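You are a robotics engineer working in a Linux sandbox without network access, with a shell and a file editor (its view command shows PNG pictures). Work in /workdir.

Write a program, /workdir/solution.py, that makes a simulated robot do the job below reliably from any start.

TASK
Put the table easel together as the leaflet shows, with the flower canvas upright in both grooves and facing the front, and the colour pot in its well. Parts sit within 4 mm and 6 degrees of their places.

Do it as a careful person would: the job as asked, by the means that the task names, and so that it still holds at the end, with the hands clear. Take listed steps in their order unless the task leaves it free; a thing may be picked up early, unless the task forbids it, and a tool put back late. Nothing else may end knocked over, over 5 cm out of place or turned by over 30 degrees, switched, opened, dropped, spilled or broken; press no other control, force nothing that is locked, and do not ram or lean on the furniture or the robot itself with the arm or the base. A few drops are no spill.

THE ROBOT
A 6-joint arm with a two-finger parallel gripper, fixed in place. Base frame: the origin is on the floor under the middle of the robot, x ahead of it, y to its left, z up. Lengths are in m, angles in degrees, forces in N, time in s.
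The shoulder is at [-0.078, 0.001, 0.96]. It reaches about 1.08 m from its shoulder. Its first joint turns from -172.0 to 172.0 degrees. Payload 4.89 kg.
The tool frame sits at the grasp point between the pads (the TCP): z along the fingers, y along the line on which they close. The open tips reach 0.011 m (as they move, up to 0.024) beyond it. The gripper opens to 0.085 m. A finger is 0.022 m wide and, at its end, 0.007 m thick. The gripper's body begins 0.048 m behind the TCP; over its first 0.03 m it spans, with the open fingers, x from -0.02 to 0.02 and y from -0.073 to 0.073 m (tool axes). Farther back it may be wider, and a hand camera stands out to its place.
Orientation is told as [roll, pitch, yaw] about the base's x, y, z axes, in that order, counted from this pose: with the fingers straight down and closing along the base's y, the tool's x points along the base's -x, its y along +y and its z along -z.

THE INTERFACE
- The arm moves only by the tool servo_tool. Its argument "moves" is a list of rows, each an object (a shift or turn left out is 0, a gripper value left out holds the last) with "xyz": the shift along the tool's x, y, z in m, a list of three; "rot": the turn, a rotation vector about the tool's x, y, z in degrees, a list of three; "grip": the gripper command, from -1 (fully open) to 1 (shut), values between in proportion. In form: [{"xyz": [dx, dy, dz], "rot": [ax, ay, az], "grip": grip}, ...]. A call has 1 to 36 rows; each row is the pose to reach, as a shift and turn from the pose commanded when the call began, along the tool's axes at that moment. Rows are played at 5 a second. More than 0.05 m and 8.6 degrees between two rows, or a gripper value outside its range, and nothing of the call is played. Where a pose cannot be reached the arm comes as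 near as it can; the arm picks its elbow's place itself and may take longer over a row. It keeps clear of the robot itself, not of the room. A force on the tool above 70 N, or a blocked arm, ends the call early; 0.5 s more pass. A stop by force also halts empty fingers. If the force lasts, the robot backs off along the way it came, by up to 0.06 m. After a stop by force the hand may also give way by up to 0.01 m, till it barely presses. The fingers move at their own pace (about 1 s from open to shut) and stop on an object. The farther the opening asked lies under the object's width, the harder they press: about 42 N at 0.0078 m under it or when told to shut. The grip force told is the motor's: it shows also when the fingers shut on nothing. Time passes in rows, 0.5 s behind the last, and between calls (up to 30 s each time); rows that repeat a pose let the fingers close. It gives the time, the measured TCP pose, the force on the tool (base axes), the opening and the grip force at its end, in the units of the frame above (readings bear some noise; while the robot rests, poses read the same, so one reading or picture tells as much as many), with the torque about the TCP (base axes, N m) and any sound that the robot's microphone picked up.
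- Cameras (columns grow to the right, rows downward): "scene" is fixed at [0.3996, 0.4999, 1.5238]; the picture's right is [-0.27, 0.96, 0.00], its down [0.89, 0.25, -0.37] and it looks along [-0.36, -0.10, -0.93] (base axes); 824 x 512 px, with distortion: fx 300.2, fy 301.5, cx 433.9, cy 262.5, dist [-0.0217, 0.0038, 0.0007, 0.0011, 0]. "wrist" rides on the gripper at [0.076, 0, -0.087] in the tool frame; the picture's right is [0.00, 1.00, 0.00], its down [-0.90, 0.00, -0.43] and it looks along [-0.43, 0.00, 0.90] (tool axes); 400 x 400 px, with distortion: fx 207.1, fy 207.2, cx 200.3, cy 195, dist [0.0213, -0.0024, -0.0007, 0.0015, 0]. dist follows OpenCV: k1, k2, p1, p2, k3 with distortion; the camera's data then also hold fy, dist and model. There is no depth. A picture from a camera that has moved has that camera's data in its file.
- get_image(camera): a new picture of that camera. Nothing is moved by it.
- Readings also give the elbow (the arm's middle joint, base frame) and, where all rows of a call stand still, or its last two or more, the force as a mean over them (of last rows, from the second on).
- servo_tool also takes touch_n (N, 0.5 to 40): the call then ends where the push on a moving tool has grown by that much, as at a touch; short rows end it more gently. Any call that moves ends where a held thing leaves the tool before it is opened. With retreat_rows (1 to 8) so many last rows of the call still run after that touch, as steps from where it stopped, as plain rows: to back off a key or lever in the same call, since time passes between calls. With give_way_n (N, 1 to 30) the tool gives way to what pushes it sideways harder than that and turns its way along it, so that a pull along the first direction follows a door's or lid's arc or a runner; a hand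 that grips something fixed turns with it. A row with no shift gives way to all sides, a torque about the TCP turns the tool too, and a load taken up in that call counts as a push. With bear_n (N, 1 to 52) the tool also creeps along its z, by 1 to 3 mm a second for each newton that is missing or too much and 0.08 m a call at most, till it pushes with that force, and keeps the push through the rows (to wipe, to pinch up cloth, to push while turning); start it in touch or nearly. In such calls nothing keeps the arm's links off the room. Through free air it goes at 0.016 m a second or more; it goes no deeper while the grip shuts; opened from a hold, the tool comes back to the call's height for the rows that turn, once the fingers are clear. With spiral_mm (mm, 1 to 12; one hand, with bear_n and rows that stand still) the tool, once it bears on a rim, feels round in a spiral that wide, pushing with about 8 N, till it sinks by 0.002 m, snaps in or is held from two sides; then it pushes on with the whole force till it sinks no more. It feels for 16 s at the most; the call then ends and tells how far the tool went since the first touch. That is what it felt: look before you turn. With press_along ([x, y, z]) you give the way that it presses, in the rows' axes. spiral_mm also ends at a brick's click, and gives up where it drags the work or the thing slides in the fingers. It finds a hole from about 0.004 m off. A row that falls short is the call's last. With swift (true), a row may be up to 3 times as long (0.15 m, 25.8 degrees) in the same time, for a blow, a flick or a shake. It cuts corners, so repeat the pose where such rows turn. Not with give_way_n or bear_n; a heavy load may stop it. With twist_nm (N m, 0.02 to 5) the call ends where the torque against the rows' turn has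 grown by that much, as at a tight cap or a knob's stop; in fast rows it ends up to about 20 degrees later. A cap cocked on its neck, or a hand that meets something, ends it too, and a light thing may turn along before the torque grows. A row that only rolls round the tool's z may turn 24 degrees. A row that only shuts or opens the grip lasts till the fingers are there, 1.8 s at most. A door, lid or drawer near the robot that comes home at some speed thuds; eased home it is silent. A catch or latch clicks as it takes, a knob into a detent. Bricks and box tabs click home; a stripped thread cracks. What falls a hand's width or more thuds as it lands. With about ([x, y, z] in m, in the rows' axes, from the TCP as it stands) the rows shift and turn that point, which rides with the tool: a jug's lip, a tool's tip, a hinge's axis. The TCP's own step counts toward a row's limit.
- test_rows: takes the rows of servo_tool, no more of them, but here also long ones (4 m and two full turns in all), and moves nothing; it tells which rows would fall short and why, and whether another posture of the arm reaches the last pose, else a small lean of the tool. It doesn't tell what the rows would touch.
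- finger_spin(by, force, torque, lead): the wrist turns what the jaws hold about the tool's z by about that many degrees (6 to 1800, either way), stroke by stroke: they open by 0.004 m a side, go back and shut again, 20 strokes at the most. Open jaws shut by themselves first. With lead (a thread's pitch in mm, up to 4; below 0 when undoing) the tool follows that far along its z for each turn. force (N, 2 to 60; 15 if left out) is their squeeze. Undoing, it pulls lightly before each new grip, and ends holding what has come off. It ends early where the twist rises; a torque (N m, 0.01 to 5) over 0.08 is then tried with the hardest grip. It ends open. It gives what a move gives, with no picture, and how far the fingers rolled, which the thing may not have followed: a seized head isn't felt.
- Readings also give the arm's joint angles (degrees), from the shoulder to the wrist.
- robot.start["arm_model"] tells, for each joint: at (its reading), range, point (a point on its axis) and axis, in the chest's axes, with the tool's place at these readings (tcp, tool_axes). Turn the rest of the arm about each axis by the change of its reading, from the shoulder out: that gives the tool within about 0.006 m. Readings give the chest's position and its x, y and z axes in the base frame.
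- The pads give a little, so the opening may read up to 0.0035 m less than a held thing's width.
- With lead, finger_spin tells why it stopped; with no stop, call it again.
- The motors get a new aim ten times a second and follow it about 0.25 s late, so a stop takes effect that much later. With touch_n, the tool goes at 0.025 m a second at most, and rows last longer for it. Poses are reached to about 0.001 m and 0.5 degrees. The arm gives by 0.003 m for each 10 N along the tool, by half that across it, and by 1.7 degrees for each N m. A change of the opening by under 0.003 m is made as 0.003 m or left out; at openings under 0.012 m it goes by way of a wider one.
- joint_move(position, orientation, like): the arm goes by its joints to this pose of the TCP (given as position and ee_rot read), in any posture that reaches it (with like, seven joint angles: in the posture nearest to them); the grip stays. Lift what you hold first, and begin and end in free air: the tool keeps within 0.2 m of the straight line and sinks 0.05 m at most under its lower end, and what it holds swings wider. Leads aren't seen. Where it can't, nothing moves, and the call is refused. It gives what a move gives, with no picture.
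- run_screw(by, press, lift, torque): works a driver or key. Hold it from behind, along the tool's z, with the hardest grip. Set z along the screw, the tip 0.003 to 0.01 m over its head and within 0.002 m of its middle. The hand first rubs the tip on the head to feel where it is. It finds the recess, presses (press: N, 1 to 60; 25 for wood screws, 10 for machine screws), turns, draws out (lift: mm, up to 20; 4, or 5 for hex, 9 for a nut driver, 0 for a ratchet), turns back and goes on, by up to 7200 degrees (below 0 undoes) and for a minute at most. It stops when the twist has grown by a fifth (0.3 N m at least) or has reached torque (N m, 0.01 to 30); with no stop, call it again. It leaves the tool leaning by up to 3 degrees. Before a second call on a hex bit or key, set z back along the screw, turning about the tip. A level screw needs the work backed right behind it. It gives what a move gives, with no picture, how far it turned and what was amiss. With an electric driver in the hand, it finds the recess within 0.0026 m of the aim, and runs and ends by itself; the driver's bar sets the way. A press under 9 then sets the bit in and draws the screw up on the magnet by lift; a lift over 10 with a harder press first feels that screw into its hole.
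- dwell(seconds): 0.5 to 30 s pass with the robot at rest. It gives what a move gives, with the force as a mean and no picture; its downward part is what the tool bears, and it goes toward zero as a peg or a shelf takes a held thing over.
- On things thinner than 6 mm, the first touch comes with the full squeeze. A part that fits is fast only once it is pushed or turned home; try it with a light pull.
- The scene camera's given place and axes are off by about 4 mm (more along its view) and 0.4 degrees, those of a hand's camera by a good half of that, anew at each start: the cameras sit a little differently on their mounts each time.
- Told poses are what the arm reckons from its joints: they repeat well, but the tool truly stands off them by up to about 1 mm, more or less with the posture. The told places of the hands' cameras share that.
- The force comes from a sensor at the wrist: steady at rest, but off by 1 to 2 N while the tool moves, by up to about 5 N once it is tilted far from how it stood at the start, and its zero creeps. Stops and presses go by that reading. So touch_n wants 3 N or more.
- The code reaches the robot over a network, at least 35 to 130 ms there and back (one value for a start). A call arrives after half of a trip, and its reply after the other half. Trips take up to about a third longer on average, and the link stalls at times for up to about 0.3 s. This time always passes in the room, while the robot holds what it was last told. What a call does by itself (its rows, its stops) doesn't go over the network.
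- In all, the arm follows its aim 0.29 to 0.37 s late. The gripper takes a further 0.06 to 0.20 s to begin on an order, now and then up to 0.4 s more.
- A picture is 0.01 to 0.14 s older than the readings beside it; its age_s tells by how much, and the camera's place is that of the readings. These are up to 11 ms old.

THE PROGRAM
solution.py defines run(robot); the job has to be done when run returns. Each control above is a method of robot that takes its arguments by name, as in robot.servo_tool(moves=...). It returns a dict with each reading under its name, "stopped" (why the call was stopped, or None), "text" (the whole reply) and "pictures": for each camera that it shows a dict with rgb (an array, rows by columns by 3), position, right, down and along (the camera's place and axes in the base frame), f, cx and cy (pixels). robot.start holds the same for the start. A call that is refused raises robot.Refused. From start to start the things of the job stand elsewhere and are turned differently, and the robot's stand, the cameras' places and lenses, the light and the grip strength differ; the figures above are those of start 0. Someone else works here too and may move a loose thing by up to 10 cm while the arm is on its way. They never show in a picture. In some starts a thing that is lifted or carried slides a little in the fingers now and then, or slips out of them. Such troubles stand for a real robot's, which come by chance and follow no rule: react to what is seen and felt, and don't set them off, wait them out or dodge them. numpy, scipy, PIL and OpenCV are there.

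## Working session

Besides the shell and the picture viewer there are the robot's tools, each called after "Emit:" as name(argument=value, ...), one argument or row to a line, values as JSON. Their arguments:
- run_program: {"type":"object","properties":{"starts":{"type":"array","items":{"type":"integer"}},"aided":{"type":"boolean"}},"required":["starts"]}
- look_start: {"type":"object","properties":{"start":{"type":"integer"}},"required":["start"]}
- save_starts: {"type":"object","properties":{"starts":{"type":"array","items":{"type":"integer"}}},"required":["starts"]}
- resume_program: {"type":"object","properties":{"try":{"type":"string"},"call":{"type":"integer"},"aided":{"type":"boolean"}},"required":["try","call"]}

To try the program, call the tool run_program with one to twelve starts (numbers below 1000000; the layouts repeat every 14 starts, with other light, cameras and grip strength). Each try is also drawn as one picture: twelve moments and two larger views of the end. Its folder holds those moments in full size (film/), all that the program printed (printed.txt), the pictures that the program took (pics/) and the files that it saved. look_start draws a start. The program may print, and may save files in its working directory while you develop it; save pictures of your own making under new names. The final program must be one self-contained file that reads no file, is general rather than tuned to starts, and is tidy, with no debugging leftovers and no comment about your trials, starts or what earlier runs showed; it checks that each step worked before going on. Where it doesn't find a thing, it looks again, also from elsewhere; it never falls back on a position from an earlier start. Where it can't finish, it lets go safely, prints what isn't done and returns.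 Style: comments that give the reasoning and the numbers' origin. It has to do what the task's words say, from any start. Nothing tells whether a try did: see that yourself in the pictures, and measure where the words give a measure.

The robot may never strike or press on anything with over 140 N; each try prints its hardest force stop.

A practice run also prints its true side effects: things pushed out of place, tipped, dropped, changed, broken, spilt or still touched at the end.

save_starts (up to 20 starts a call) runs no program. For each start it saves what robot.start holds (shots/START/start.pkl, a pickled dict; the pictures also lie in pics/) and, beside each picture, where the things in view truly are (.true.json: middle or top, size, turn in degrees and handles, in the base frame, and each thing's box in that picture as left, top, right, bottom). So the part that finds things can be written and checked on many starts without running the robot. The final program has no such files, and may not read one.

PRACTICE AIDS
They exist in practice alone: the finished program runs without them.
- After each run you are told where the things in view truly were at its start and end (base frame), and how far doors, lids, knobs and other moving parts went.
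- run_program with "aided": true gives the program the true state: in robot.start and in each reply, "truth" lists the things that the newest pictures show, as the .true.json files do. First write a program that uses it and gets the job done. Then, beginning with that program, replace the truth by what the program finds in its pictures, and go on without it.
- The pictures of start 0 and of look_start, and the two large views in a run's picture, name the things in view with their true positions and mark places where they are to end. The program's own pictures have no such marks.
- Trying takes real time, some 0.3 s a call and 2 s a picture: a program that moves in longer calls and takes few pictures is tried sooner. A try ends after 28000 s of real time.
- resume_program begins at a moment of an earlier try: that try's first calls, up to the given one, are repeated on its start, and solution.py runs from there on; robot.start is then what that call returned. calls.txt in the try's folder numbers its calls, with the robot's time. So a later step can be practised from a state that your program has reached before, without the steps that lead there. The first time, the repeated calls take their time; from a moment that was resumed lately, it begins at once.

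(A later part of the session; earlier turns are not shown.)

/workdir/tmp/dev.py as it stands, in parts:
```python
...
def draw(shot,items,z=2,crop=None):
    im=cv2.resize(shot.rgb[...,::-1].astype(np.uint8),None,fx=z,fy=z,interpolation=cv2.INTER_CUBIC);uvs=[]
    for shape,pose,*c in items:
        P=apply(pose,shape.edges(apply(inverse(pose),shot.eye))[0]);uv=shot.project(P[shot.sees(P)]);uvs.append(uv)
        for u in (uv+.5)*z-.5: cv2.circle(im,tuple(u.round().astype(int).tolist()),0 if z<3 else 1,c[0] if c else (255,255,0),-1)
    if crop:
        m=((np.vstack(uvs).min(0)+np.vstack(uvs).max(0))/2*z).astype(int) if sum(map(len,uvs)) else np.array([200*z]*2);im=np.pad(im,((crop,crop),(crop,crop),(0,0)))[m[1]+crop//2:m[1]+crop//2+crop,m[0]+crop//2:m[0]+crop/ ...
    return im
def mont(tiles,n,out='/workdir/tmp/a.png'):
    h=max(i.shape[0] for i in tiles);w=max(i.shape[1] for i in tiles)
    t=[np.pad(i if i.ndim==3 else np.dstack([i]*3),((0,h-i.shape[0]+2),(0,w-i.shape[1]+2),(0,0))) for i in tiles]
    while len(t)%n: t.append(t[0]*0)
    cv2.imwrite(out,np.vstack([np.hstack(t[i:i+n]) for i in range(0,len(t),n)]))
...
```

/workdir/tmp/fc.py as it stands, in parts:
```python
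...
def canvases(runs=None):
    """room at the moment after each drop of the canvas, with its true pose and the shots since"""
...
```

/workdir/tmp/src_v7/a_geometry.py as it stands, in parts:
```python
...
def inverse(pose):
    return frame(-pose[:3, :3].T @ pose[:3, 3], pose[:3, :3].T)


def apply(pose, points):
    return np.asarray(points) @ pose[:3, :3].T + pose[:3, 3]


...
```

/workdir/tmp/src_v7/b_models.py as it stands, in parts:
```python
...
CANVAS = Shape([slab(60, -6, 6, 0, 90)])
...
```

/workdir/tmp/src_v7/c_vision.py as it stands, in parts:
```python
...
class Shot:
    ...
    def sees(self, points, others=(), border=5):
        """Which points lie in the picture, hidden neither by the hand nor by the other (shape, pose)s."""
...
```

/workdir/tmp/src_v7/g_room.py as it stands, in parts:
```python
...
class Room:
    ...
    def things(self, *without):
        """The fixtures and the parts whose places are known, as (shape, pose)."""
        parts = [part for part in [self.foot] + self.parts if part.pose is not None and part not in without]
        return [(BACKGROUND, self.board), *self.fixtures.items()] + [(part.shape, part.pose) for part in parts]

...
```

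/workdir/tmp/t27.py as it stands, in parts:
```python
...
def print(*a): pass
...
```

```bash
cd /workdir && cat src/h_find.py src/d_fit.py
```

```text
# ----------------------------------------------------------------------------
# Finding parts in pictures
# ----------------------------------------------------------------------------

Sighting = collections.namedtuple("Sighting", "score pose")
CONVINCING = 0.4  # for the share of the edges that show, times the share of the outline with the right colour
NEARBY = 0.14     # someone may move a thing by 0.1 m


class Finder:
    def __init__(self, room, white_point):
        self.room, self.white_point = room, white_point

    def colour(self, part, shot):
        if part.material not in shot.masks:
            shot.masks[part.material] = likeness(shot, self.white_point, part.material)
        return shot.masks[part.material]

    def showing(self, part, pose, shots, share=0.25):
        """Those shots in which the part would show at this pose."""
        points, others = apply(pose, part.shape.core), self.room.things(part)
        return [shot for shot in shots if shot.sees(points, others).mean() > share]

    def judge(self, part, guess, shots, doubt, pivot=None, in_front=False):
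        """Fits the part near the guess, and scores how well its edges and its colour agree."""
        # The ledge covers most of the foot.
        shots = shots if in_front else self.showing(part, guess, shots, 0.1 if part.shape is FOOT else 0.25)
        others = [] if in_front else self.room.things(part)
        if not shots:
            return Sighting(0.0, guess)
        pose, agreement = fit(part.shape, guess, shots, doubt, others, pivot)
        points = apply(pose, part.coloured)
        fills = [shot.sample(self.colour(part, shot), points[None])[0][seen].mean() if seen.any() else 0
                 for shot in shots for seen in [shot.sees(points, others)]]
        note("judge", part.name, np.array(agreement) * 100, np.array(fills) * 100, err(part.shape, pose))
        # The foot's top is so like the board in colour that only its edges tell.
        # A part on the easel may look bleached, from one side or under a lamp; very good edges make up for that.
        fill = 0.8 if part.shape is FOOT else max(np.mean(fills), 0.3) if part.seated else min(fills)
        return Sighting(np.mean(agreement) * fill, pose)

    def lay(self, part, rough):
        """The part at rest on the board or the table, near this rough pose, and how far off that may be."""
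        shape, board = part.shape, self.room.board
        up, middle = rough[2, :3], apply(rough, shape.middle)
        axes = [Z, -Z, unit(up * [1, 1, 0])] if part.round else [X, Y, Z, -X, -Y, -Z]
        swing = Rotation.align_vectors([Z], [rough[:3, :3] @ max(axes, key=lambda axis: axis @ up)])[0]
        pose = frame(middle, swing.as_matrix() @ rough[:3, :3]) @ frame(-shape.middle)
        pose = shift(z=board[2, 3] - apply(pose, shape.corners)[:, 2].min()) @ pose
        share = (BOARD.distance(apply(inverse(board) @ pose, shape.core) * [1, 1, 0] - 4 * MM * Z) < 0).mean()
        if 0 < share < 0.7:  # astride the board's edge it may slope, by as much as an earlier fit has found
            return rough if swing.magnitude() > np.radians(2) else shift(z=-3 * MM) @ pose, spread((5, 5, 3), (4, 4, 6))
        tilt = 1.2 if shape is POST else 0.3  # the posts are loose in their stand
        return shift(z=0 if share else BOARD.boxes[0, 2, 0]) @ pose, spread((5, 5, 0.7), (tilt, tilt, 6))

    def confirm(self, part, rough, shots):
        """Fits the part near a rough pose: at rest on the floor or, if it is upset, also leaning on something."""
        guess, doubt = self.lay(part, rough)
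        sightings = [self.judge(part, guess, shots, doubt)]
        if part.upset:
            leaning = self.judge(part, rough, shots, spread(3, 3))
            # A free fit always hugs the edges a little better, without being the truer for it.
            sightings.append(leaning._replace(score=leaning.score - 0.05))
        score, pose = max(sightings, key=lambda sighting: sighting.score)
        if part.shape is POST and pose[2, 2] < -0.5:
            pose = pose @ END_FOR_END
        sunk = max(0, -self.room.floor_gap(apply(pose, part.shape.corners)))
        return Sighting(score * self.room.over_table(apply(pose, part.shape.middle)), shift(z=sunk) @ pose)

    def truest(self, part, sightings, shots):
        """The best sighting. A side with few edges agrees more easily, so near equals go by the edges they explain."""
        def evidence(sighting):
            sights = [Edges(shot, part.shape, sighting.pose, self.room.things(part), 1.5) for shot in shots]
            return sum((sight.agreement() - 0.5) * sight.weight.sum() for sight in sights)

        least = max(CONVINCING, 0.85 * max(sighting.score for sighting in sightings))
        return max((sighting for sighting in sightings if sighting.score > least), key=evidence, default=None)

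    def centre_lengthwise(self, part, sighting, shots):
        """The best of the sighting and its like further along the part, as long edges agree wherever it is put."""
        along = X if part.shape in (LEDGE, BAR) else Z if part.shape is POST and part.upset else None
        if along is None or sighting.score > 0.85:
            return sighting
        shifted = [self.confirm(part, sighting.pose @ frame(by * MM * along), shots)
                   for by in (-30, -20, -10, 10, 20, 30)]
        return max([sighting] + shifted, key=lambda other: other.score)

    def homes(self, part):
        """The places that the board is laid out to give the part, which are worth a look first."""
        places = {CANVAS: [CANVAS_STAND_ON_BOARD], POST: [POST_STAND_ON_BOARD @ shift(x * MM) for x in (35, -35)]}
        return [self.room.board @ place for place in places.get(part.shape, [])]

    def level_guesses(self, part, shots, centre, half_x, half_y):
        """Poses at which the part's footprint, standing or lying as it was laid out, matches its colour."""
        board, others = self.room.board, self.room.things(part)
        for up in part.rests[:2 if part.round else 1]:
            rest = part.shape.resting(up)
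            height = apply(rest, part.shape.corners)[:, 2].max()
            level = max(height / 2, height - 15 * MM)
            chart = Chart(frame(centre * [1, 1, 0] + (board[2, 3] + level - 3 * MM) * Z, board[:3, :3]),
                          half_x, half_y, 2.5 * MM)
            values, count = chart.paint(shots, lambda shot: self.colour(part, shot), others)

            def footprint(points):
                return np.any([part.shape.distance(apply(inverse(rest), points + z * Z)) < 0
                               for z in np.linspace(2 * MM, height - 2 * MM, 3)], axis=0)

            yaws = [0] if up is Z and part.round else range(0, 360, 6 if part.shape.radius > 0.05 else 30)
            score, yaw = chart.match(values, (count > 0) & self.room.over_table(chart.points), footprint,
                                     part.shape.radius, 10 * MM, yaws)
            for value, place in chart.peaks(score, yaw, 2, 0.02):
                if value > 0.2:
                    yield from (place @ turn(Z, flip) @ rest for flip in ((0,) if up is Z else (0, 180)))

    def find_foot(self, around, shots):
        """The best sighting of the foot near a pose. It is sought by its edges, as it is nearly the board's colour."""
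        chart, fields = Chart(around, NEARBY, NEARBY, 4 * MM), [edge_field(shot) for shot in shots]
        offsets, yaws = (chart.points - around[:3, 3]).reshape(-1, 1, 3), np.arange(-36, 37, 3)

        def merit(pose, shot, field):
            points, tangents = (column[::6] for column in FOOT.edges(apply(inverse(pose), shot.eye)))
            run = shot.project(apply(pose, points + MM * tangents)) - shot.project(apply(pose, points))
            twice = 2 * np.arctan2(run[:, 1], run[:, 0])
            seen = shot.sample(field, apply(pose, points) + offsets)
            return (seen * np.c_[np.cos(twice), np.sin(twice)]).mean((1, 2))

        merits = np.array([sum(merit(around @ turn(Z, yaw), *view) for view in zip(shots, fields)) for yaw in yaws])
        merits = merits.reshape(-1, *chart.points.shape[:2])
        peaks = chart.peaks(merits.max(0), yaws[merits.argmax(0)], 4, 10 * MM)
        return max((self.confirm(self.room.foot, guess, shots) for _, guess in peaks), key=lambda seen: seen.score)

    def unexplained(self, part, shot):
        """The part's colour in the shot, toned down where a known part of the same material accounts for it."""
        known = np.zeros(shot.rgb.shape[:2], np.uint8)
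        for other in [self.room.foot] + self.room.parts:
            if other is not part and other.material == part.material and other.pose is not None:
                for hull in other.shape.hulls:
                    pixels = shot.project(apply(other.pose, hull)).clip(-1e4, 1e4)
                    cv2.fillConvexPoly(known, cv2.convexHull(pixels.round().astype(np.int32)), 1)
        return self.colour(part, shot) * np.where(ndimage.maximum_filter(known, 5), np.float32(0.4), 1)

    def carve(self, part, shots, layers):
        """How well each point, in layers of a grid, has the part's colour in all the shots that see it."""
        others, masks = self.room.things(part), [self.unexplained(part, shot) for shot in shots]
        for points in layers:
            seen = np.array([shot.sees(points, others) for shot in shots])
            colours = np.array([shot.sample(mask, points) for shot, mask in zip(shots, masks)])
            # Fewer than two views tell little either way.
            belief = np.where(seen, colours, 1).min(0) * np.array([0.15, 0.3, 1])[seen.sum(0).clip(0, 2)]
            yield belief * self.room.over_table(points)

    def free_guesses(self, part, shots, centre, half_x, half_y):
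        """Poses of any attitude in which the part fills space that has its colour from all sides."""
        board, shape, cell = self.room.board, part.shape, max(3 * MM, half_x / 120)
        chart = Chart(frame(centre * [1, 1, 0] + (board[2, 3] - 7 * MM) * Z, board[:3, :3]), half_x, half_y, cell)
        volume = np.array(list(self.carve(part, shots, (chart.points + z * Z for z in np.arange(0, 0.2, cell))))).T
        volume = ndimage.gaussian_filter(volume, 0.7) + ndimage.gaussian_filter(volume, 2.5)
        random, points, count = np.random.default_rng(0), (part.coloured[:100] - shape.middle) / cell, 1200

        def merit(middles, turns):
            cells = middles[:, None] + points @ turns.as_matrix().transpose(0, 2, 1)
            return ndimage.map_coordinates(volume, cells.transpose(2, 0, 1), order=1).mean(1)

        # A swarm of poses starts where the colour is, and each climbs by ever smaller random steps.
        odds = volume.ravel().astype(float) ** 6 + 1e-12
        middles = np.c_[np.unravel_index(random.choice(volume.size, count, p=odds / odds.sum()), volume.shape)] * 1.0
        turns = Rotation.random(count, random_state=0)
        merits = merit(middles, turns)
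        for step in np.geomspace(0.4, 0.02, 80):
            moved = middles + random.normal(size=(count, 3)) * step * shape.radius / cell / 2
            turned = Rotation.from_rotvec(random.normal(size=(count, 3)) * step) * turns
            trials = merit(moved, turned)
            better = trials > merits
            middles[better], turns[better], merits[better] = moved[better], turned[better], trials[better]
        # Colour alone does not tell which side is up, so all the unlike poses go on to be judged by their edges.
        kept = []
        for k in np.argsort(-merits)[:count // 2]:
            axes = turns[k].as_matrix()
            marks = np.r_[middles[k] * cell / (15 * MM), 2.2 * axes[:, 2], 2.2 * axes[:, 1] * (not part.round)]
            if len(kept) < 24 and merits[k] > 0.5 and all(np.linalg.norm(marks - other) > 1 for other in kept):
                kept.append(marks)
                yield chart.pose @ frame(chart.local[0, 0] + middles[k] * cell, axes) @ frame(-shape.middle)

    def sift(self, part, guesses, shots):
        """The likeliest few of these guesses at a fallen part, or of their look-alikes turned over."""
        middle, size = frame(part.shape.middle), np.ptp(part.shape.corners, axis=0)
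        doubt = spread(4, np.where(size > 0.6 * size.max(), 12, 3))  # the turn about a long axis is the least sure
        for keep, turns in ((3, [0]), (4, [0, 90, 180, 270])):
            pivots = [guess @ middle @ turn(X, degrees) for guess in guesses for degrees in turns]
            sightings = [self.judge(part, pivot @ inverse(middle), shots, doubt, pivot) for pivot in pivots]
            guesses = [sighting.pose for sighting in sorted(sightings, key=lambda sighting: -sighting.score)[:keep]]
        return guesses

    def search(self, part, shots, *stretch):
        """The convincing sightings of the part in a stretch of the table (centre, half x, half y), the best first."""
        found = [self.confirm(part, home, shots) for home in self.homes(part)]
        if not any(sighting.score > CONVINCING for sighting in found):
            found += [self.confirm(part, guess, shots) for guess in self.level_guesses(part, shots, *stretch)]
        if part.upset:
            guesses = [self.room.place(part), *self.free_guesses(part, shots, *stretch)]
            found += [self.confirm(part, guess, shots) for guess in self.sift(part, guesses, shots)]
        return sorted((s for s in found if s.score > CONVINCING), key=lambda sighting: -sighting.score)

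    def painted(self, pose, shots):
        """The share of the canvas's front that has brush strokes, were it at this pose; 0 if unseen."""
        face = Chart(pose @ shift(0, -6 * MM, 45 * MM) @ turn(X, 90), 50 * MM, 35 * MM, 2 * MM)
        shares = []
        for shot in shots:
            seen = shot.sees(face.points, self.room.things(self.room.part(CANVAS)))
            if seen.mean() > 0.4 and angle(shot.eye - face.pose[:3, 3], face.pose[:3, 2]) < 72:
                colours = shot.sample(shot.log, face.points)
                tints = colours - colours.mean(2, keepdims=True)
                # Glare and shade tint whole patches; only what differs from the 18 mm round it is a brush stroke.
                strokes = np.linalg.norm(tints - ndimage.median_filter(tints, (9, 9, 1)), axis=2) > 0.05
                shares.append(strokes[seen].mean())
        return max(shares, default=0.0)


# ----------------------------------------------------------------------------
# Fine fit: a model's edges are pulled onto the edges in the pictures
# ----------------------------------------------------------------------------

class Edges:
    """A model's visible edge points in one shot, with the picture's edge strength across each."""

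    STEP = 0.25  # px between samples

    def __init__(self, shot, shape, pose, others, reach):
        points, tangents = shape.edges(apply(inverse(pose), shot.eye))
        points, tangents = apply(pose, points), tangents @ pose[:3, :3].T
        seen = shot.sees(points, others)
        self.points, tangents = points[seen], tangents[seen]
        pixels = shot.project(self.points)
        run = shot.project(self.points + 0.01 * MM * tangents) - pixels
        along = unit(run)
        across = along[:, ::-1] * [1, -1]
        # Points that crowd within a pixel tell no more than one would.
        self.weight = np.minimum(np.linalg.norm(run, axis=1) * shape.spacing / (0.01 * MM) / 2, 1)
        # How many pixels each point moves across its edge for a metre's shift in the room.
        local, pull = apply(inverse(shot.camera), self.points), across * shot.focal
        self.slope = (np.c_[pull, -(pull * local[:, :2]).sum(1) / local[:, 2]] / local[:, 2:]) @ shot.camera[:3, :3].T
        self.reach = reach
        self.offsets = np.arange(-reach - 1.5, reach + 1.6, self.STEP)
        self.strength = np.zeros((len(pixels), len(self.offsets)))
        if len(pixels):
            line = pixels[:, None] + self.offsets[:, None] * across[:, None]
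            colours = sum(cv2.remap(shot.rgb, (line + k * along[:, None]).astype(np.float32), None, cv2.INTER_CUBIC,
                                    borderMode=cv2.BORDER_REPLICATE) for k in (-1, 0, 1)) / 3
            change = np.linalg.norm(ndimage.gaussian_filter1d(colours, 2.0, axis=1, order=1), axis=2) / self.STEP
            # Contrast against the local brightness, so that dark wood counts like pale wood.
            self.strength = change / (colours.mean((1, 2))[:, None] + 60)

    def jacobian(self, pivot):
        """Pixels across the edge for a small shift along and turn about the pivot's axes."""
        axes = pivot[:3, :3]
        return np.c_[self.slope @ axes, np.cross(self.points - pivot[:3, 3], self.slope) @ axes]

    def nearest(self):
        """For each point the offset of the likeliest picture edge, and how clear that edge is (0 to 1)."""
        strength, inner = self.strength, self.strength[:, 6:-6]
        peak = np.pad(inner * ((inner >= strength[:, 5:-7]) & (inner > strength[:, 7:-5])), ((0, 0), (6, 6)))
        k = (peak * np.exp(-(self.offsets / self.reach) ** 2)).argmax(1).clip(1, len(self.offsets) - 2)
        rows = np.arange(len(k))
        before, top, after = (strength[rows, k + d] for d in (-1, 0, 1))
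        between = (0.5 * (before - after) / np.minimum(before - 2 * top + after, -1e-9)).clip(-1, 1)
        # Wood grain and sensor noise stay below a contrast of about 0.015 a pixel.
        return self.offsets[k] + between * self.STEP, ramp(peak[rows, k], 0.015, 0.06)

    def normal_equations(self, jacobian):
        offset, clearness = self.nearest()
        weight = self.weight * clearness / (1 + (offset / (0.4 * self.reach)) ** 2)
        return jacobian.T @ (jacobian * weight[:, None]), jacobian.T @ (weight * offset)

    def support(self, shifts):
        """How much edge the points would lie on after each of these shifts (columns, in px)."""
        edge = ndimage.gaussian_filter1d(np.minimum(self.strength, 0.12), 2.0, axis=1)
        edge -= edge.mean(1, keepdims=True)
        edge[:, [0, -1]] = 0
        k = np.rint((shifts - self.offsets[0]) / self.STEP).astype(int).clip(0, len(self.offsets) - 1)
        return self.weight @ np.take_along_axis(edge, k, 1)

    def agreement(self):
        """The share of the points that lie on a picture edge."""
        offset, clearness = self.nearest()
        return float(self.weight @ (np.sqrt(clearness) * (np.abs(offset) < 1)) / (self.weight.sum() + 3))


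def spread(shift_mm, turn_degrees):
    """How far off a guess may be along and about three axes."""
    return np.r_[np.broadcast_to(shift_mm, 3) * MM, np.radians(np.broadcast_to(turn_degrees, 3))]


def best_trial(merit, doubt):
    """The step with the most merit among random ones, drawn ever closer round the best so far."""
    best, random = np.zeros(6), np.random.default_rng(0)
    for narrowing, count in ((1, 1200), (0.35, 400), (0.12, 200), (0.04, 100)):
        trials = np.vstack([best, best + random.normal(size=(count, 6)) * doubt * narrowing])
        best = trials[np.argmax(merit(trials))]
    return best


def fit(shape, guess, shots, doubt, others=(), pivot=None):
    """The pose near the guess that suits the shots best, and its agreement with each of them.

    The doubt is the guess's spread in the pivot's axes; by default the room's, at the shape's middle.
    """
    pivot = frame(apply(guess, shape.middle)) if pivot is None else pivot

    def moved(step):
        return pivot @ twist(step) @ inverse(pivot) @ guess

    def merit(trials):
        support = sum(sight.support(sight.jacobian(pivot) @ trials.T) for sight in sights)
        return support - 0.01 * (((step + trials) / doubt) ** 2).sum(1)

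    # Random trials first, as near edges would trap a plain descent.
    step = np.zeros(6)
    for scale in (1.0, 0.4):
        sights = [Edges(shot, shape, moved(step), others, 4 + 10 * scale) for shot in shots]
        step += best_trial(merit, doubt * scale)
    for reach in (2.5, 2, 1.5, 1.5, 1.5):
        # The errors along one edge are alike, so that each point counts only as one with 1.5 px of noise.
        hessian, gradient = np.diag((1.5 / doubt) ** 2), -step * (1.5 / doubt) ** 2
        for shot in shots:
            sight = Edges(shot, shape, moved(step), others, reach)
            h, g = sight.normal_equations(sight.jacobian(pivot))
            hessian, gradient = hessian + h, gradient + g
        step += np.linalg.solve(hessian, gradient)
    return moved(step), [Edges(shot, shape, moved(step), others, 1.5).agreement() for shot in shots]


def calibrate(shots, mount, shape, pose, others):
    """The camera's true place on the hand and a still thing's pose, from shots taken all round it."""
    doubt = np.r_[spread(4, 0.4), spread(20, (0.05, 0.05, 3))]
    step, pivot = np.zeros(12), frame(pose[:3, 3])
    # Each shot is fitted by itself first, as the mount's error shifts the thing differently in each.
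    poses = [fit(shape, pose, [shot], spread(5, (0.3, 0.3, 1.5)), others)[0] for shot in shots]
    sights = [Edges(shot, shape, own, others, 1.5) for shot, own in zip(shots, poses)]
    for round_ in range(6):
        placed = pivot @ twist(step[6:]) @ inverse(pivot) @ pose
        hessian, gradient = np.diag((1.5 / doubt) ** 2), -step * (1.5 / doubt) ** 2
        for k, shot in enumerate(shots):
            sight = sights[k] if round_ == 0 else Edges(shot, shape, placed, others, 2 if round_ < 3 else 1.5)
            jacobian = np.c_[-sight.jacobian(shot.camera), sight.jacobian(pivot)]
            h, g = sight.normal_equations(jacobian)
            if round_ == 0:
                g = g + h[:, 6:] @ untwist(inverse(pivot) @ poses[k] @ inverse(pose) @ pivot)
            hessian, gradient = hessian + h, gradient + g
        step += np.linalg.solve(hessian, gradient)
        for shot in shots:
            shot.camera = shot.tool @ mount @ twist(step[:6])
    return mount @ twist(step[:6]), pivot @ twist(step[6:]) @ inverse(pivot) @ pose
```

```bash
cd /workdir && cat tmp/t80.py tmp/fc.py tmp/resume.py tmp/hook.py tmp/stop.py build.py tmp/ed.py; cat tmp/b.sh tmp/c.sh tmp/pics.py; ls -d */ ; ls runs 2>/dev/null | tail -15
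```

```text
exec(open('/workdir/tmp/fc.py').read())
MAX_LEAN=70
def scoops():
    out=[]
    for edge,(half,length) in zip((0,180,90,-90),((45,60),(45,60),(60,45),(60,45))):
        rim=frame(CANVAS.middle)@turn(Y,edge)@shift(z=half*MM)
        for skew,bite,along,side,flip in itertools.product((0,15,30,45),(14,9,5),(0,.35,-.35,.7,-.7),(0,180),(0,180)):
            s,c=np.sin(np.radians(skew)),np.cos(np.radians(skew));w=(12+bite*s)/c*MM
            base=rim@shift(along*length*MM)@turn(Z,side)
            tool=base@shift(y=6*MM)@turn(X,skew)@shift(y=-w/2)@turn(Z,flip)@DOWN@shift(z=bite*MM-fingertip(w))
            out.append((edge,bite,along,Grasp(skew/10+(14-bite)/3+2*abs(along),tool,w,skew,0,True)))
    return out
G=scoops();c=make_kit()[3]
def fits(g): return hand(g.width+8*MM)[1].distance(apply(inverse(g.tool),CANVAS.skin)).min()
print(len(G),np.percentile([fits(g[3]) for g in G],[0,50,100])*1000)
for run,room,c,F,pose,after,call in canvases():
    c.pose=pose;P=Planner(room);t=time.process_time()
    H=[(h.cost+g.cost,e,b,a,g.skew,round(lean(h.tool))) for e,b,a,g in G if (h:=P.hold(c,g,pose,.06,(12*MM,7*MM)))]
    print(run,call,len(H),[(round(h[0],1),*h[1:]) for h in sorted(H)[:3]],'min lean',min([h[-1] for h in H],default=None),'%.0fs'%(time.process_time()-t),flush=True)
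exec(open('/workdir/tmp/posts.py').read().split("if __name__")[0])
def canvases(runs=None):
    """room at the moment after each drop of the canvas, with its true pose and the shots since"""
    for f in sorted(glob.glob('/workdir/runs/04[5-9]*/trace.txt')+glob.glob('/workdir/runs/05*/trace.txt')):
        run=f.split('/')[-2];L=open(f).read().split('\n')
        if runs and not any(r in run for r in runs): continue
        ks=[k for k,l in enumerate(L) if l.startswith('DROP canvas')]
        if not ks or not any(l.startswith('calibrated') for l in L): continue
        k=ks[0];arm,room,S=room_from(run);room.arm=Arm(Replay(run));room.arm.mount=arm.mount
        for l in L[:k]:
            j=parse(l)
            if j and j[1]>.55 and j[2][2]>.7 and j[0]!='foot':
                p=next(p for p in room.parts if p.name==j[0]);p.pose=frame(j[2])@turn(Z,j[4])@turn(X,90*round(j[3]/90))@frame(-p.shape.middle)
        for p in room.parts[:3]: p.pose=room.place(p);p.seated=True
        c=room.part(CANVAS);c.upset=True;c.pose=None
        F=Finder(room,board_colour([s for s in S[:6] if s.tool is not None][1:4],room.board))
        after=[S[int(l.split()[-1])-1] for l in L[k:] if 'picture' in l and l.startswith('   #')][1:]
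        m=re.search(r'LANDED flower canvas \[(.*?)\] tilt (\S+) yaw (\S+)',' '.join(L[k:]))
        centre=apply(room.foot.pose,np.array(m[1].split(),float)/1000)
        fall=[l for l in L if l.startswith('FALLEN')]
        pose=room.board@np.array(eval(fall[0][fall[0].index('[['):])) if fall else None
        if pose is None or np.linalg.norm(apply(pose,CANVAS.middle)-centre)>.006:
            gs=[frame(centre)@turn(Z,float(m[3]))@turn(X,s*float(m[2]))@frame(-CANVAS.middle) for s in (1,-1)]
            pose=max((F.judge(c,g,after[:7],spread(2,4),g@frame(CANVAS.middle)) for g in gs),key=lambda s:s.score).pose
        yield run,room,c,F,pose,after,int([l for l in L[k:] if 'dwell' in l][0].split()[0][1:])


ST = {'mount': [[-0.0008310442996840921, -0.9018801802941073, -0.4319854740127732, 0.07572210182323243], [0.9999862560108187, -0.0029857087831380927, 0.004309678935563016, 0.00165210018253939], [-0.00517659683936331, -0.43197595527497895, 0.9018702661189312, -0.08776162061349778], [0.0, 0.0, 0.0, 1.0]], 'board': [[0.9999996300000231, 0.0004999649375021898, -0.0007000249124984408, 0.445], [-0.0005000349374978148, 0.9999998700000081, -9.982498751093797e-05, 0.5865], [0.0006999749125015658, 0.00010017498748906298, 0.9999997500000156, 0.7483], [0.0, 0.0, 0.0, 1.0]], 'poses': {'right post': [[1.0, 0.0, 0.0, 0.517], [0.0, 1.0, 0.0, 0.6466000000000001], [0.0, 0.0, 1.0, 0.7547], [0.0, 0.0, 0.0, 1.0]], 'left post': [[1.0, 0.0, 0.0, 0.37289999999999995], [0.0, 1.0, 0.0, 0.6467999999999999], [0.0, 0.0, 1.0, 0.7545000000000001], [0.0, 0.0, 0.0, 1.0]], 'ledge': [[0.9999984769132877, -0.0017453283658983088, 0.0, 0.44445811211921843], [0.0017453283658983088, 0.9999984769132877, 0.0, 0.646499963445919], [0.0, 0.0, 1.0, 0.7847000000000001], [0.0, 0.0, 0.0, 1.0]], 'canvas': [[0.9999984769132877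, 0.0017453283658983088, 0.0, 0.4446], [-0.0017453283658983088, 0.9999984769132877, 0.0, 0.6467], [0.0, 0.0, 1.0, 0.7969999999999999], [0.0, 0.0, 0.0, 1.0]], 'clamp bar': [[-0.43365908458754443, -0.9010770213220916, 0.0, 0.7851], [0.9010770213220916, -0.43365908458754443, 0.0, 0.6434], [0.0, 0.0, 1.0, 0.7464], [0.0, 0.0, 0.0, 1.0]], 'right knob': [[0.9999984769132877, -0.0017453283658983088, 0.0, 0.152], [0.0017453283658983088, 0.9999984769132877, 0.0, 0.7297], [0.0, 0.0, 1.0, 0.74825], [0.0, 0.0, 0.0, 1.0]], 'left knob': [[-0.9963452961909065, 1.8966366951948553e-17, -0.0854169231373676, 0.2895232325392564], [-0.0854169231373676, -2.2123309766162314e-16, 0.9963452961909065, 0.7461980593550895], [0.0, 1.0, 2.220446049250313e-16, 0.751], [0.0, 0.0, 0.0, 1.0]], 'colour pot': [[0.9999984769132877, -0.0017453283658983088, 0.0, 0.4254], [0.0017453283658983088, 0.9999984769132877, 0.0, 0.48210000000000003], [0.0, 0.0, 1.0, 0.7484000000000001], [0.0, 0.0, 0.0, 1.0]]}, 'white': [5.475741386413574, 5.349634170532227, 5.076479434967041], 'model': {'at': [90.97, 8.35, 0.0, 100.06, 108.49, 90.05, 90.96], 'range': [[-170.0, 170.0], [-95.0, 112.0], [0.0, 0.0], [2.0, 164.0], [-66.0, 273.0], [-170.0, 170.0], [-175.0, 175.0]], 'point': [[0.06, 0.0, 0.0], [-0.078, -0.0023, 0.0], [-0.078, -0.0023, 0.0], [0.052, 0.0616, 0.4205], [0.0456, 0.4335, 0.2967], [-0.0813, 0.4313, 0.2967], [-0.083, 0.5314, 0.1969]], 'axis': [[0.0, 0.0, 1.0], [-0.9999, -0.017, 0.0], [0.0, 0.0, 0.0], [-0.9999, -0.017, 0.0], [0.9999, 0.017, 0.0], [0.017, -0.9999, -0.0014], [0.0009, 0.0014, -1.0]], 'slides': [False, False, False, False, False, False, False], 'tcp': [-0.0828, 0.5316, 0.0548], 'tool_axes': [[-1.0, -0.0003, -0.0009], [-0.0003, 1.0, 0.0014], [0.0009, 0.0014, -1.0]]}}
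def _stock(self):
    room=self.room;self.arm.mount=np.array(ST["mount"]);room.set_board(np.array(ST["board"]));room.foot.pose=room.board@FOOT_ON_BOARD
    self.finder=Finder(room,np.array(ST["white"]))
    for k,p in enumerate(room.parts): p.pose=np.array(ST["poses"][p.name]);p.seated=k<4
    self.inspect()
Lookout.take_stock=_stock
_run2=run
def run(robot):
    robot.start.setdefault("arm_model",ST["model"])
    _run2(robot)


_plain_run = run
def run(robot):
    import pickle, time, builtins
    global print
    log = [("start", {}, robot.start)]
    trace = open("trace.txt", "w")
    def note(*a):
        builtins.print(*a, file=trace, flush=True)
    def loud(*a):
        note("!!", *a); builtins.print(*a)
    print = loud
    globals()["note"] = note
    class Spy:
        start, Refused = robot.start, robot.Refused
        def __getattr__(self, name):
            def call(**k):
                r = getattr(robot, name)(**k)
                log.append((name, k, r))
                if name != "get_image":
                    m = k.get("moves", [{}])
                    note("   #%d %s t=%.1f n=%d %s p=%s r=%s F=%s gap=%s %s" % (len(log) - 1, name[:5], r["clock"], len(m), {a: b for a, b in k.items() if a != "moves"} or ("grip" if "grip" in m[0] else ""), r["position"], r["ee_rot"], r["wrist_force"], r["finger_gap"], (r["stopped"] or "")[:70]), " ".join(l[:150] for l in r["text"].split("\n") if "sound" in l or "heard" in l or "out of reach" in l))
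                else:
                    note("   #%d picture %d" % (len(log) - 1, sum(l[0] == "get_image" for l in log)))
                    globals()["TRUTH"] = r.get("truth")
                return r
            return call
    np.set_printoptions(precision=1, suppress=True, linewidth=200)
    try:
        _plain_run(Spy())
    finally:
        pickle.dump(log, open("log.pkl", "wb"))
        note("cpu", time.process_time())


TRUTH = None
def err(shape, pose):
    """Offset of an estimate from the nearest true thing of its kind, in mm."""
    name = {POST: "post", KNOB: "knob", LEDGE: "ledge", CANVAS: "canvas", BAR: "bar", POT: "pot", FOOT: "foot"}[shape]
    m = apply(pose, shape.middle)
    if shape is FOOT: m = apply(pose, [0, -0.0075, 0.018])
    c = [t for t in TRUTH or [] if t["name"].split()[-1] == name]
    s = "at %s tilt %.1f yaw %.1f" % (m * 1000, angle(pose[:3, 2], Z), heading(pose))
    if c:
        t = min(c, key=lambda t: np.linalg.norm(m - t["centre"]))
        s += " ERR %s true tilt %s yaw %s" % ((m - t["centre"]) * 1000, t["tilt"], t["yaw"])
    return s


def _face_stop(self, shots, plain=Lookout.face_canvas):
    canvas = self.room.part(CANVAS)
    if canvas.upset:
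        note("FALLEN", err(CANVAS, canvas.pose), (inverse(self.room.board) @ canvas.pose).round(4).tolist())
        raise SystemExit
    plain(self, shots)
Lookout.face_canvas = _face_stop
_run3 = run
def run(robot):
    with contextlib.suppress(SystemExit): _run3(robot)
import glob,sys,re
s=''.join(open(f).read() for f in sorted(glob.glob('/workdir/src/*.py')))
if 'dev' in sys.argv:
    s+=open('/workdir/tmp/hook.py').read()
    for a in sys.argv[2:]: s+=open('/workdir/tmp/drops.py').read()+'DROPS = '+a+'\n'
else: s=re.sub(r'(?m)^ *note\(.*\n','',s)
compile(s,'solution.py','exec')
open('/workdir/solution.py','w').write(s); print(len(s.split('\n')),'lines')
def sub(f,a,b,n=1):
    s=open('/workdir/src/'+f.removesuffix('.py')+'.py').read()
    assert s.count(a)==n,(f,a,s.count(a))
    open('/workdir/src/'+f.removesuffix('.py')+'.py','w').write(s.replace(a,b))
def span(f,a,b,new):
    s=open('/workdir/src/'+f.removesuffix('.py')+'.py').read();i=s.index(a);j=s.index(b,i) if b else len(s)
    open('/workdir/src/'+f.removesuffix('.py')+'.py','w').write(s[:i]+new+s[j:])
for r in /workdir/runs/$1_start*; do echo "$(basename $r): $(grep -E '=====|^stopover|^snatch|^raise|!!|SLID|^poke' $r/trace.txt | sed -E 's/===== mount /|/; s/===== /|/; s/ -?[01]$//; s/^poke.*/./; s/^stopover.*/VIA/; s/^snatch.*/SNATCH/; s/hold SLID ([0-9.]+) px still ([-0-9.]+) /SLID\1/; s/!! Trouble: /!/; s/!! The easel is together./OK/' | cut -c1-50 | tr -d '\n' | tr -s ' ')"; done
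#!/bin/bash
# condensed trace: c.sh RUN [from-regex] [lines]
awk -v p="${2:-DROP}" '$0~p{f=1} f' /workdir/runs/$1/trace.txt | grep -v "servo\|^hold\|^truth \|^misfit\|judge foot" | awk '/picture/{printf "P%s ", $3; next} /^judge/{j=$0; n++; next} {if(n){print "   (" n " judges) last: " j; n=0}; print}' | cut -c1-200 | head -${3:-40}
# usage: pics.py run:n,n,n ...
import sys,cv2,pickle,numpy as np
t=[]
for a in sys.argv[1:]:
    r,ns=a.split(':');L=[l for l in pickle.load(open(f'/workdir/runs/{r}/log.pkl','rb')) if l[0]=='get_image']
    for n in ns.split(','):
        im=list(L[int(n)-1][2]['pictures'].values())[-1]['rgb'][...,::-1].astype(np.uint8);im=cv2.resize(im,(im.shape[1]*400//im.shape[0],400))[:,:400].copy()
        cv2.putText(im,f'{r[4:]} {n}',(4,16),0,.5,(0,255,255),1);t.append(im)
while len(t)%4: t.append(t[0]*0)
cv2.imwrite('/workdir/tmp/a.png',np.vstack([np.hstack(t[i:i+4]) for i in range(0,len(t),4)]))
pics/
runs/
shots/
src/
start0/
tmp/
043_start186
043_start187
044_start181
044_start183
044_start186
045_start308
045_start309
045_start310
045_start311
045_start312
045_start313
045_start314
045_start315
045_start316
045_start321
```

```bash
cd /workdir && cat src/c_vision.py tmp/dev.py
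```

```text
# ----------------------------------------------------------------------------
# Pictures
# ----------------------------------------------------------------------------

def camera_frame(picture):
    axes = np.array([picture["right"], picture["down"], picture["along"]]).T
    return frame(picture["position"], Rotation.from_matrix(axes).as_matrix())


class Shot:
    """A picture freed of its lens distortion, with the place it was taken from."""

    def __init__(self, picture, camera, tool=None, gap=None):
        self.camera, self.tool, self.gap = camera, tool, gap
        self.focal = np.array([picture["f"], picture.get("fy", picture["f"])])
        self.centre = np.array([picture["cx"], picture["cy"]])
        self.size = np.array(picture["rgb"].shape[1::-1])
        matrix = np.array([[self.focal[0], 0, self.centre[0]], [0, self.focal[1], self.centre[1]], [0, 0, 1]])
        maps = cv2.initUndistortRectifyMap(matrix, np.array(picture.get("dist", np.zeros(5))), None, matrix,
                                           tuple(self.size), cv2.CV_32FC1)
        self.rgb = cv2.remap(np.asarray(picture["rgb"], np.float32), *maps, cv2.INTER_CUBIC,
                             borderMode=cv2.BORDER_REPLICATE).clip(0, 255)
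        # In logarithms, brightness and colour cast are mere offsets.
        self.log = np.log(cv2.GaussianBlur(self.rgb, (0, 0), 0.7) + 6)
        self.masks = {}  # material: its likeness in each pixel, once worked out

    @property
    def eye(self):
        return self.camera[:3, 3]

    def project(self, points):
        local = apply(inverse(self.camera), points)
        return local[..., :2] / np.maximum(local[..., 2:], 1e-4) * self.focal + self.centre

    def sees(self, points, others=(), border=5):
        """Which points lie in the picture, hidden neither by the hand nor by the other (shape, pose)s."""
        pixels = self.project(points)
        seen = ((pixels > border) & (pixels < self.size - 1 - border)).all(-1)
        covers = [(shape, pose, -0.7 * MM) for shape, pose in others]
        if self.tool is not None:
            covers.append((hand(self.gap)[0], self.tool, 1 * MM))
        for shape, pose, margin in covers:
            back = inverse(pose)
            seen[seen] = ~shape.hides(apply(back, points[seen]), apply(back, self.eye), margin)
        return seen

    def sample(self, image, points):
        pixels = self.project(points).clip(-1, 1e4).astype(np.float32)
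        return cv2.remap(image, pixels[..., 0], pixels[..., 1], cv2.INTER_LINEAR, borderMode=cv2.BORDER_REPLICATE)


def ramp(values, low, high):
    return np.clip((values - low) / (high - low), 0, 1).astype(np.float32)


def warmth(shot):
    """Red over blue: about 0.7 higher on the pine board than on the grey table or the floor."""
    warm = shot.log[..., 0] - shot.log[..., 2]
    return ramp(warm - np.percentile(warm[shot.log[..., 1] > np.log(60)], 25), 0.15, 0.5)


def board_colour(shots, board):
    points = Chart(board, 0.3, 0.13, 0.01).points
    return np.median(np.vstack([shot.sample(shot.log, points)[shot.sees(points)] for shot in shots]), axis=0)


def likeness(shot, white_point, material):
    """How much each pixel looks like the material (0 to 1), judged against the board's colour.

    Typical (red, blue, light) from hand-camera pictures: board (0, 0, 0), table (-0.25, 0.37, -0.2),
    beech (0.13, -0.13, -0.45), walnut (0.15, 0.03, -0.7), knob (0.95, 0.3, -1.1),
    pot lid (-0.16, 0.32, -0.8), canvas (-0.09, 0.22, -0.15). The yellow shirt has a blue of -0.6.
    """
    colour = shot.log - white_point
    light = colour[..., 1]
    red, blue = colour[..., 0] - light, colour[..., 2] - light
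    scarlet = ramp(red, 0.4, 0.65)
    off_line = red + 0.62 * blue  # the board, the table and their blends all have this near 0
    if material == "red":
        return scarlet
    if material == "walnut":
        return ramp(off_line, 0.06, 0.12) * ramp(blue, 0.34, 0.24) * ramp(light, -0.15, -0.4) * (1 - scarlet)
    if material == "beech":
        # On the table it takes on a blue tint but stays red; under a lamp its red is clipped but it stays yellow.
        tan = np.maximum(ramp(red + 0.25 * blue, 0.02, 0.055), ramp(blue, -0.04, -0.1))
        return tan * ramp(blue, -0.42, -0.3) * ramp(off_line, 0.16, 0.1)
    if material == "pot":  # the lid's side is nearly black, and takes on the tint of the board that lights it
        bluish = ramp(blue, 0.1, 0.22) * ramp(red, -0.24, -0.2) * ramp(light, -0.2, -0.5) * (1 - scarlet)
        return np.maximum(bluish, ramp(light, -1.1, -1.4) * ramp(red, 0.1, 0.04))
    # Where a lamp has driven the picture's red to its limit, the canvas looks less red than it is.
    reddish = np.maximum(ramp(red, -0.23, -0.18), ramp(shot.rgb[..., 0], 225, 245))
    return ramp(blue, 0.06, 0.14) * reddish * ramp(light, -0.9, -0.6)


def edge_field(shot):
    """The picture's edges as vectors at twice their angle, so that like edges add up and clutter cancels."""
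    grey = shot.rgb.mean(2)
    down, right = np.gradient(grey) / (grey + 60)
    twice, clearness = 2 * np.arctan2(right, -down), np.pad(ramp(np.hypot(down, right), 0.015, 0.06)[5:-5, 5:-5], 5)
    return cv2.GaussianBlur(np.dstack([clearness * np.cos(twice), clearness * np.sin(twice)]), (0, 0), 2)


# ----------------------------------------------------------------------------
# Coarse search: pictures are laid flat on a level plane and matched with footprints
# ----------------------------------------------------------------------------

class Chart:
    """A level grid of square cells round the origin of a frame."""

    def __init__(self, pose, half_x, half_y, cell):
        self.pose, self.cell = pose, cell
        xs, ys = (np.arange(-round(half / cell), round(half / cell) + 1) * cell for half in (half_x, half_y))
        self.local = np.stack([*np.meshgrid(xs, ys), np.zeros((len(ys), len(xs)))], -1)
        self.points = apply(pose, self.local)

    def paint(self, shots, feature, others=()):
        """The feature's mean over the shots in each cell, and the number of shots that see the cell."""
        total, count = np.zeros((2, *self.points.shape[:2]), np.float32)
        for shot in shots:
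            seen = shot.sees(self.points, others)
            total += seen * shot.sample(feature(shot), self.points)
            count += seen
        return total / np.maximum(count, 1), count

    def match(self, values, known, footprint, radius, band, yaws):
        """The best score in each cell, and its yaw: how much more of the feature lies on the
        footprint than in a band round it. Unseen cells count for half a miss."""
        stamp = Chart(np.eye(4), radius + band, radius + band, self.cell).local
        best, best_yaw = np.full(values.shape, -np.inf), np.zeros(values.shape)
        signed = np.where(known, values - 0.5, 0).astype(np.float32)
        for yaw in yaws:
            inside = footprint(apply(turn(Z, -yaw), stamp))
            around = ~inside & (ndimage.distance_transform_edt(~inside) * self.cell <= band)
            kernel = inside / inside.sum() - around / around.sum()
            score = cv2.filter2D(signed, -1, kernel.astype(np.float32), borderType=cv2.BORDER_CONSTANT)
            best_yaw[score > best] = yaw
            best = np.maximum(best, score)
        return best, best_yaw

    def peaks(self, score, yaw, count, spacing):
        """The highest local maxima as (score, pose)."""
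        top = np.argwhere(score == ndimage.maximum_filter(score, 2 * round(spacing / self.cell) + 1))
        top = sorted(map(tuple, top), key=lambda cell: -score[cell])[:count]
        return [(score[cell], self.pose @ frame(self.local[cell]) @ turn(Z, yaw[cell])) for cell in top]


def guess_board(shots):
    """The likeliest place of the work board within the arm's reach, as (score, pose)."""
    chart = Chart(shift(z=USUAL_BOARD_HEIGHT), 1.2, 1.2, 0.01)
    values, count = chart.paint(shots, warmth)
    score, yaw = chart.match(values, count > 0, lambda points: BOARD.distance(points - 4 * MM * Z) < 0,
                             BOARD.radius, 0.025, range(0, 180, 3))
    score, pose = chart.peaks(score, yaw, 1, 0.1)[0]
    # The board is laid out for whoever stands in front of it.
    return score, pose if pose[:2, 1] @ pose[:2, 3] > 0 else pose @ turn(Z, 180)
import glob,pickle,json,time,sys,os
for f in sorted(glob.glob('/workdir/src/[a-y]_*.py')): exec(compile(open(f).read(),f,'exec'))
np.set_printoptions(precision=3,suppress=True,linewidth=200)
def ori(e): return Rotation.from_euler('xyz',e,degrees=True).as_matrix()@np.diag([-1.,1,-1])
class Replay:
    """Feeds a logged try back to the program."""
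    class Refused(Exception): pass
    def __init__(s,run):
        s.log=pickle.load(open(f'/workdir/runs/{run}/log.pkl','rb'));s.start=s.log[0][2];s.k=0
    def __getattr__(s,name):
        def call(**kw):
            s.k+=1
            if s.k>=len(s.log): raise StopIteration('log ended')
            n,k,r=s.log[s.k]
            if n!=name: raise StopIteration(f'diverged at {s.k}: {name} vs {n}')
            return r
        return call
def shots_of(run):
    R=Replay(run);arm=Arm(R);out=[]
    while R.k+1<len(R.log):
        n,k,r=R.log[R.k+1]
        if n=='get_image':
            s=arm.shoot() if k['camera']=='wrist' else arm.scene();s.truth=r.get('truth');s.call=R.k;out.append(s)
        else: R.k+=1;arm._read(r)
    return arm,out
def draw(shot,items,z=2,crop=None):
    im=cv2.resize(shot.rgb[...,::-1].astype(np.uint8),None,fx=z,fy=z,interpolation=cv2.INTER_CUBIC);uvs=[]
    for shape,pose,*c in items:
        P=apply(pose,shape.edges(apply(inverse(pose),shot.eye))[0]);uv=shot.project(P[shot.sees(P)]);uvs.append(uv)
        for u in (uv+.5)*z-.5: cv2.circle(im,tuple(u.round().astype(int).tolist()),0 if z<3 else 1,c[0] if c else (255,255,0),-1)
    if crop:
        m=((np.vstack(uvs).min(0)+np.vstack(uvs).max(0))/2*z).astype(int) if sum(map(len,uvs)) else np.array([200*z]*2);im=np.pad(im,((crop,crop),(crop,crop),(0,0)))[m[1]+crop//2:m[1]+crop//2+crop,m[0]+crop//2:m[0]+crop//2+crop]
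    return im
def mont(tiles,n,out='/workdir/tmp/a.png'):
    h=max(i.shape[0] for i in tiles);w=max(i.shape[1] for i in tiles)
    t=[np.pad(i if i.ndim==3 else np.dstack([i]*3),((0,h-i.shape[0]+2),(0,w-i.shape[1]+2),(0,0))) for i in tiles]
    while len(t)%n: t.append(t[0]*0)
    cv2.imwrite(out,np.vstack([np.hstack(t[i:i+n]) for i in range(0,len(t),n)]))
RUNS=['010_start0']+['011_start%d'%n for n in (15,16,17,18,47,20,21,22,23,24,25,26)]
SH={'post':POST,'knob':KNOB,'ledge':LEDGE,'canvas':CANVAS,'bar':BAR,'pot':POT}
def true_pose(t):
    sh=SH[t['name'].split()[-1]];P=frame(t['centre'])@turn(Z,t['yaw'])
    if t['tilt']>60: P=P@turn(X,90)
    elif t['tilt']>5: P=P@turn(Y,-t['tilt'])
    return sh,P@frame(-sh.middle)
def data():
    D={}
    if os.path.exists('/workdir/tmp/mounts.pkl'): M=pickle.load(open('/workdir/tmp/mounts.pkl','rb'))
    else: M={}
    for run in RUNS:
        arm,S=shots_of(run);T={}
        for s in S:
            for t in s.truth:
                if 'yaw' in t: T[(t['name'],tuple(t['centre']))]=t
        b=[t for t in T.values() if 'board' in t['name']][0];B=frame([*b['centre'][:2],.749])
        if run not in M: M[run]=calibrate(S[3:9],arm.mount,FOOT,B@FOOT_ON_BOARD,[])[0]
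        for s in S: s.camera=s.tool@M[run]
        D[run]=(S,[t for t in T.values() if t['name'].split()[-1] in SH],B)
    pickle.dump(M,open('/workdir/tmp/mounts.pkl','wb'))
    return D
def note(*a): pass
def err(*a): pass
def room_from(run):
    """Room with true poses from the first sighting of each thing in a dev run (calibrated shots too)."""
    arm,S=shots_of(run)
    import re
    m=[l for l in open(f'/workdir/runs/{run}/trace.txt') if l.startswith('calibrated')][0]
    arm.mount=arm.told_mount@twist(np.array(re.search(r'\[(.*?)\]',m).group(1).split(),float)/1000)
    for s in S:
        if s.tool is not None: s.camera=s.tool@arm.mount
    room=Room(arm);m=[l for l in open(f'/workdir/runs/{run}/trace.txt') if l.startswith('board [')][0]
    room.set_board(twist(np.array(re.search(r'\[(.*?)\]',m).group(1).split(),float)/1000));room.foot.pose=room.board@FOOT_ON_BOARD
    return arm,room,S
```

```bash
cd /workdir && cat tmp/drops.py; cat > tmp/t81.py <<'EOF'
exec(open('/workdir/tmp/fc.py').read())
out=[];tiles=[]
for run,room,c,F,pose,after,call in canvases():
    loc=inverse(room.board)@pose
    print(run,call,'mid',apply(loc,CANVAS.middle)*1000,'up in canvas',loc[2,:3],'z range',apply(loc,CANVAS.corners)[:,2].min()*1000,apply(loc,CANVAS.corners)[:,2].max()*1000,len(after),flush=True)
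    s=max(after[:7],key=lambda s:s.sees(apply(pose,CANVAS.core),room.things(c)).mean()/np.linalg.norm(s.eye-pose[:3,3]))
    tiles.append(draw(s,[(CANVAS,pose)],2,380))
mont(tiles,5)
EOF
python3 tmp/t81.py
```

```text
# Practice only: each part is let fall on its way, and where it lands is noted.
def _drops():
    import random
    plain = Handler.carry
    state = {"rng": None, "n": collections.Counter()}
    def carry(self, part, put):
        arm, room = self.arm, self.room
        rng = state["rng"] = state["rng"] or random.Random(str(arm.robot.start["position"]))
        if state["n"][part] >= DROPS.get(part.name, 0):
            return plain(self, part, put)
        state["n"][part] += 1
        hover = shift(z=10 * MM) @ self.way_in(part)[0] @ self.spin(part, put) @ inverse(self.in_hand)
        here = arm.aim
        lowest = max(min(here[2, 3], hover[2, 3]), room.board[2, 3] + 50 * MM + here[2, 3] - room.body(here)[:, 2].min())
        rows = room.route(here, hover, lowest)
        k = rng.randrange(1, len(rows) + 1)
        rows = rows + rows[-1:] * 3
        if k > 30:
            arm.play(rows[:k - 30]); rows, k = rows[k - 30:], 30
        moves = [{"xyz": s[:3].tolist(), "rot": np.degrees(s[3:]).tolist()} for s in (untwist(inverse(arm.aim) @ p) for p in rows[:k + 3])]
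        for m in moves[k:]:
            m["grip"] = float(np.clip(1 - 2 * (arm.gap + 0.008) / FULL_OPENING, -1, 1))
        arm._servo(moves); arm.aim = arm.tool
        note("DROP", part.name, "row", k, "of", len(rows) - 3, "at", apply(inverse(room.foot.pose) @ self.carried(), part.shape.middle) * 1000)
        arm.grip(0)
        arm.robot.dwell(seconds=2)
        arm.robot.get_image(camera="scene")
        for t in TRUTH or []:
            if t["name"].split()[-1] == part.name.split()[-1]:
                note("LANDED", t["name"], apply(inverse(room.foot.pose), t["centre"]) * 1000, "tilt", t.get("tilt"), "yaw", t.get("yaw"))
        raise Trouble("dropped")
    Handler.carry = carry
_drops()
045_start308 136 mid [119.73  -53.168  24.219] up in canvas [ 0.044 -0.938  0.345] z range 0.39783161830204106 48.04115540283311 56
045_start309 116 mid [170.184  64.042  45.1  ] up in canvas [ 0.001 -0.006  1.   ] z range 0.011199999999989024 90.18879999999996 17
045_start310 116 mid [280.61   65.098  23.73 ] up in canvas [-0.019 -0.998  0.054] z range 14.146200000000096 33.31380000000009 120
045_start311 116 mid [141.601  32.408  24.587] up in canvas [ 0.004 -0.907 -0.42 ] z range 0.012600000000091705 49.160400000000095 13
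045_start312 116 mid [193.524  20.052  22.244] up in canvas [ 0.188 -0.975  0.114] z range -0.026999999999884755 44.51400000000011 13
045_start313 116 mid [-44.663 -67.53   32.362] up in canvas [0.377 0.922 0.093] z range 0.03299999999988382 64.69199999999991 53
045_start314 116 mid [ 76.649 186.087  29.055] up in canvas [-0.005  0.671 -0.741] z range -8.618399999999971 66.72840000000001 17
045_start315 116 mid [ -91.204 -135.36     6.222] up in canvas [-0.001  1.     0.   ] z range 0.11599999999998417 12.328999999999983 136
045_start316 116 mid [170.6    86.468   6.418] up in canvas [0.002 1.    0.   ] z range 0.30399999999984867 12.531999999999853 13
045_start321 116 mid [-65.7   -32.728  29.47 ] up in canvas [ 0.001 -0.851  0.526] z range 0.6430000000000263 58.29700000000004 17
```

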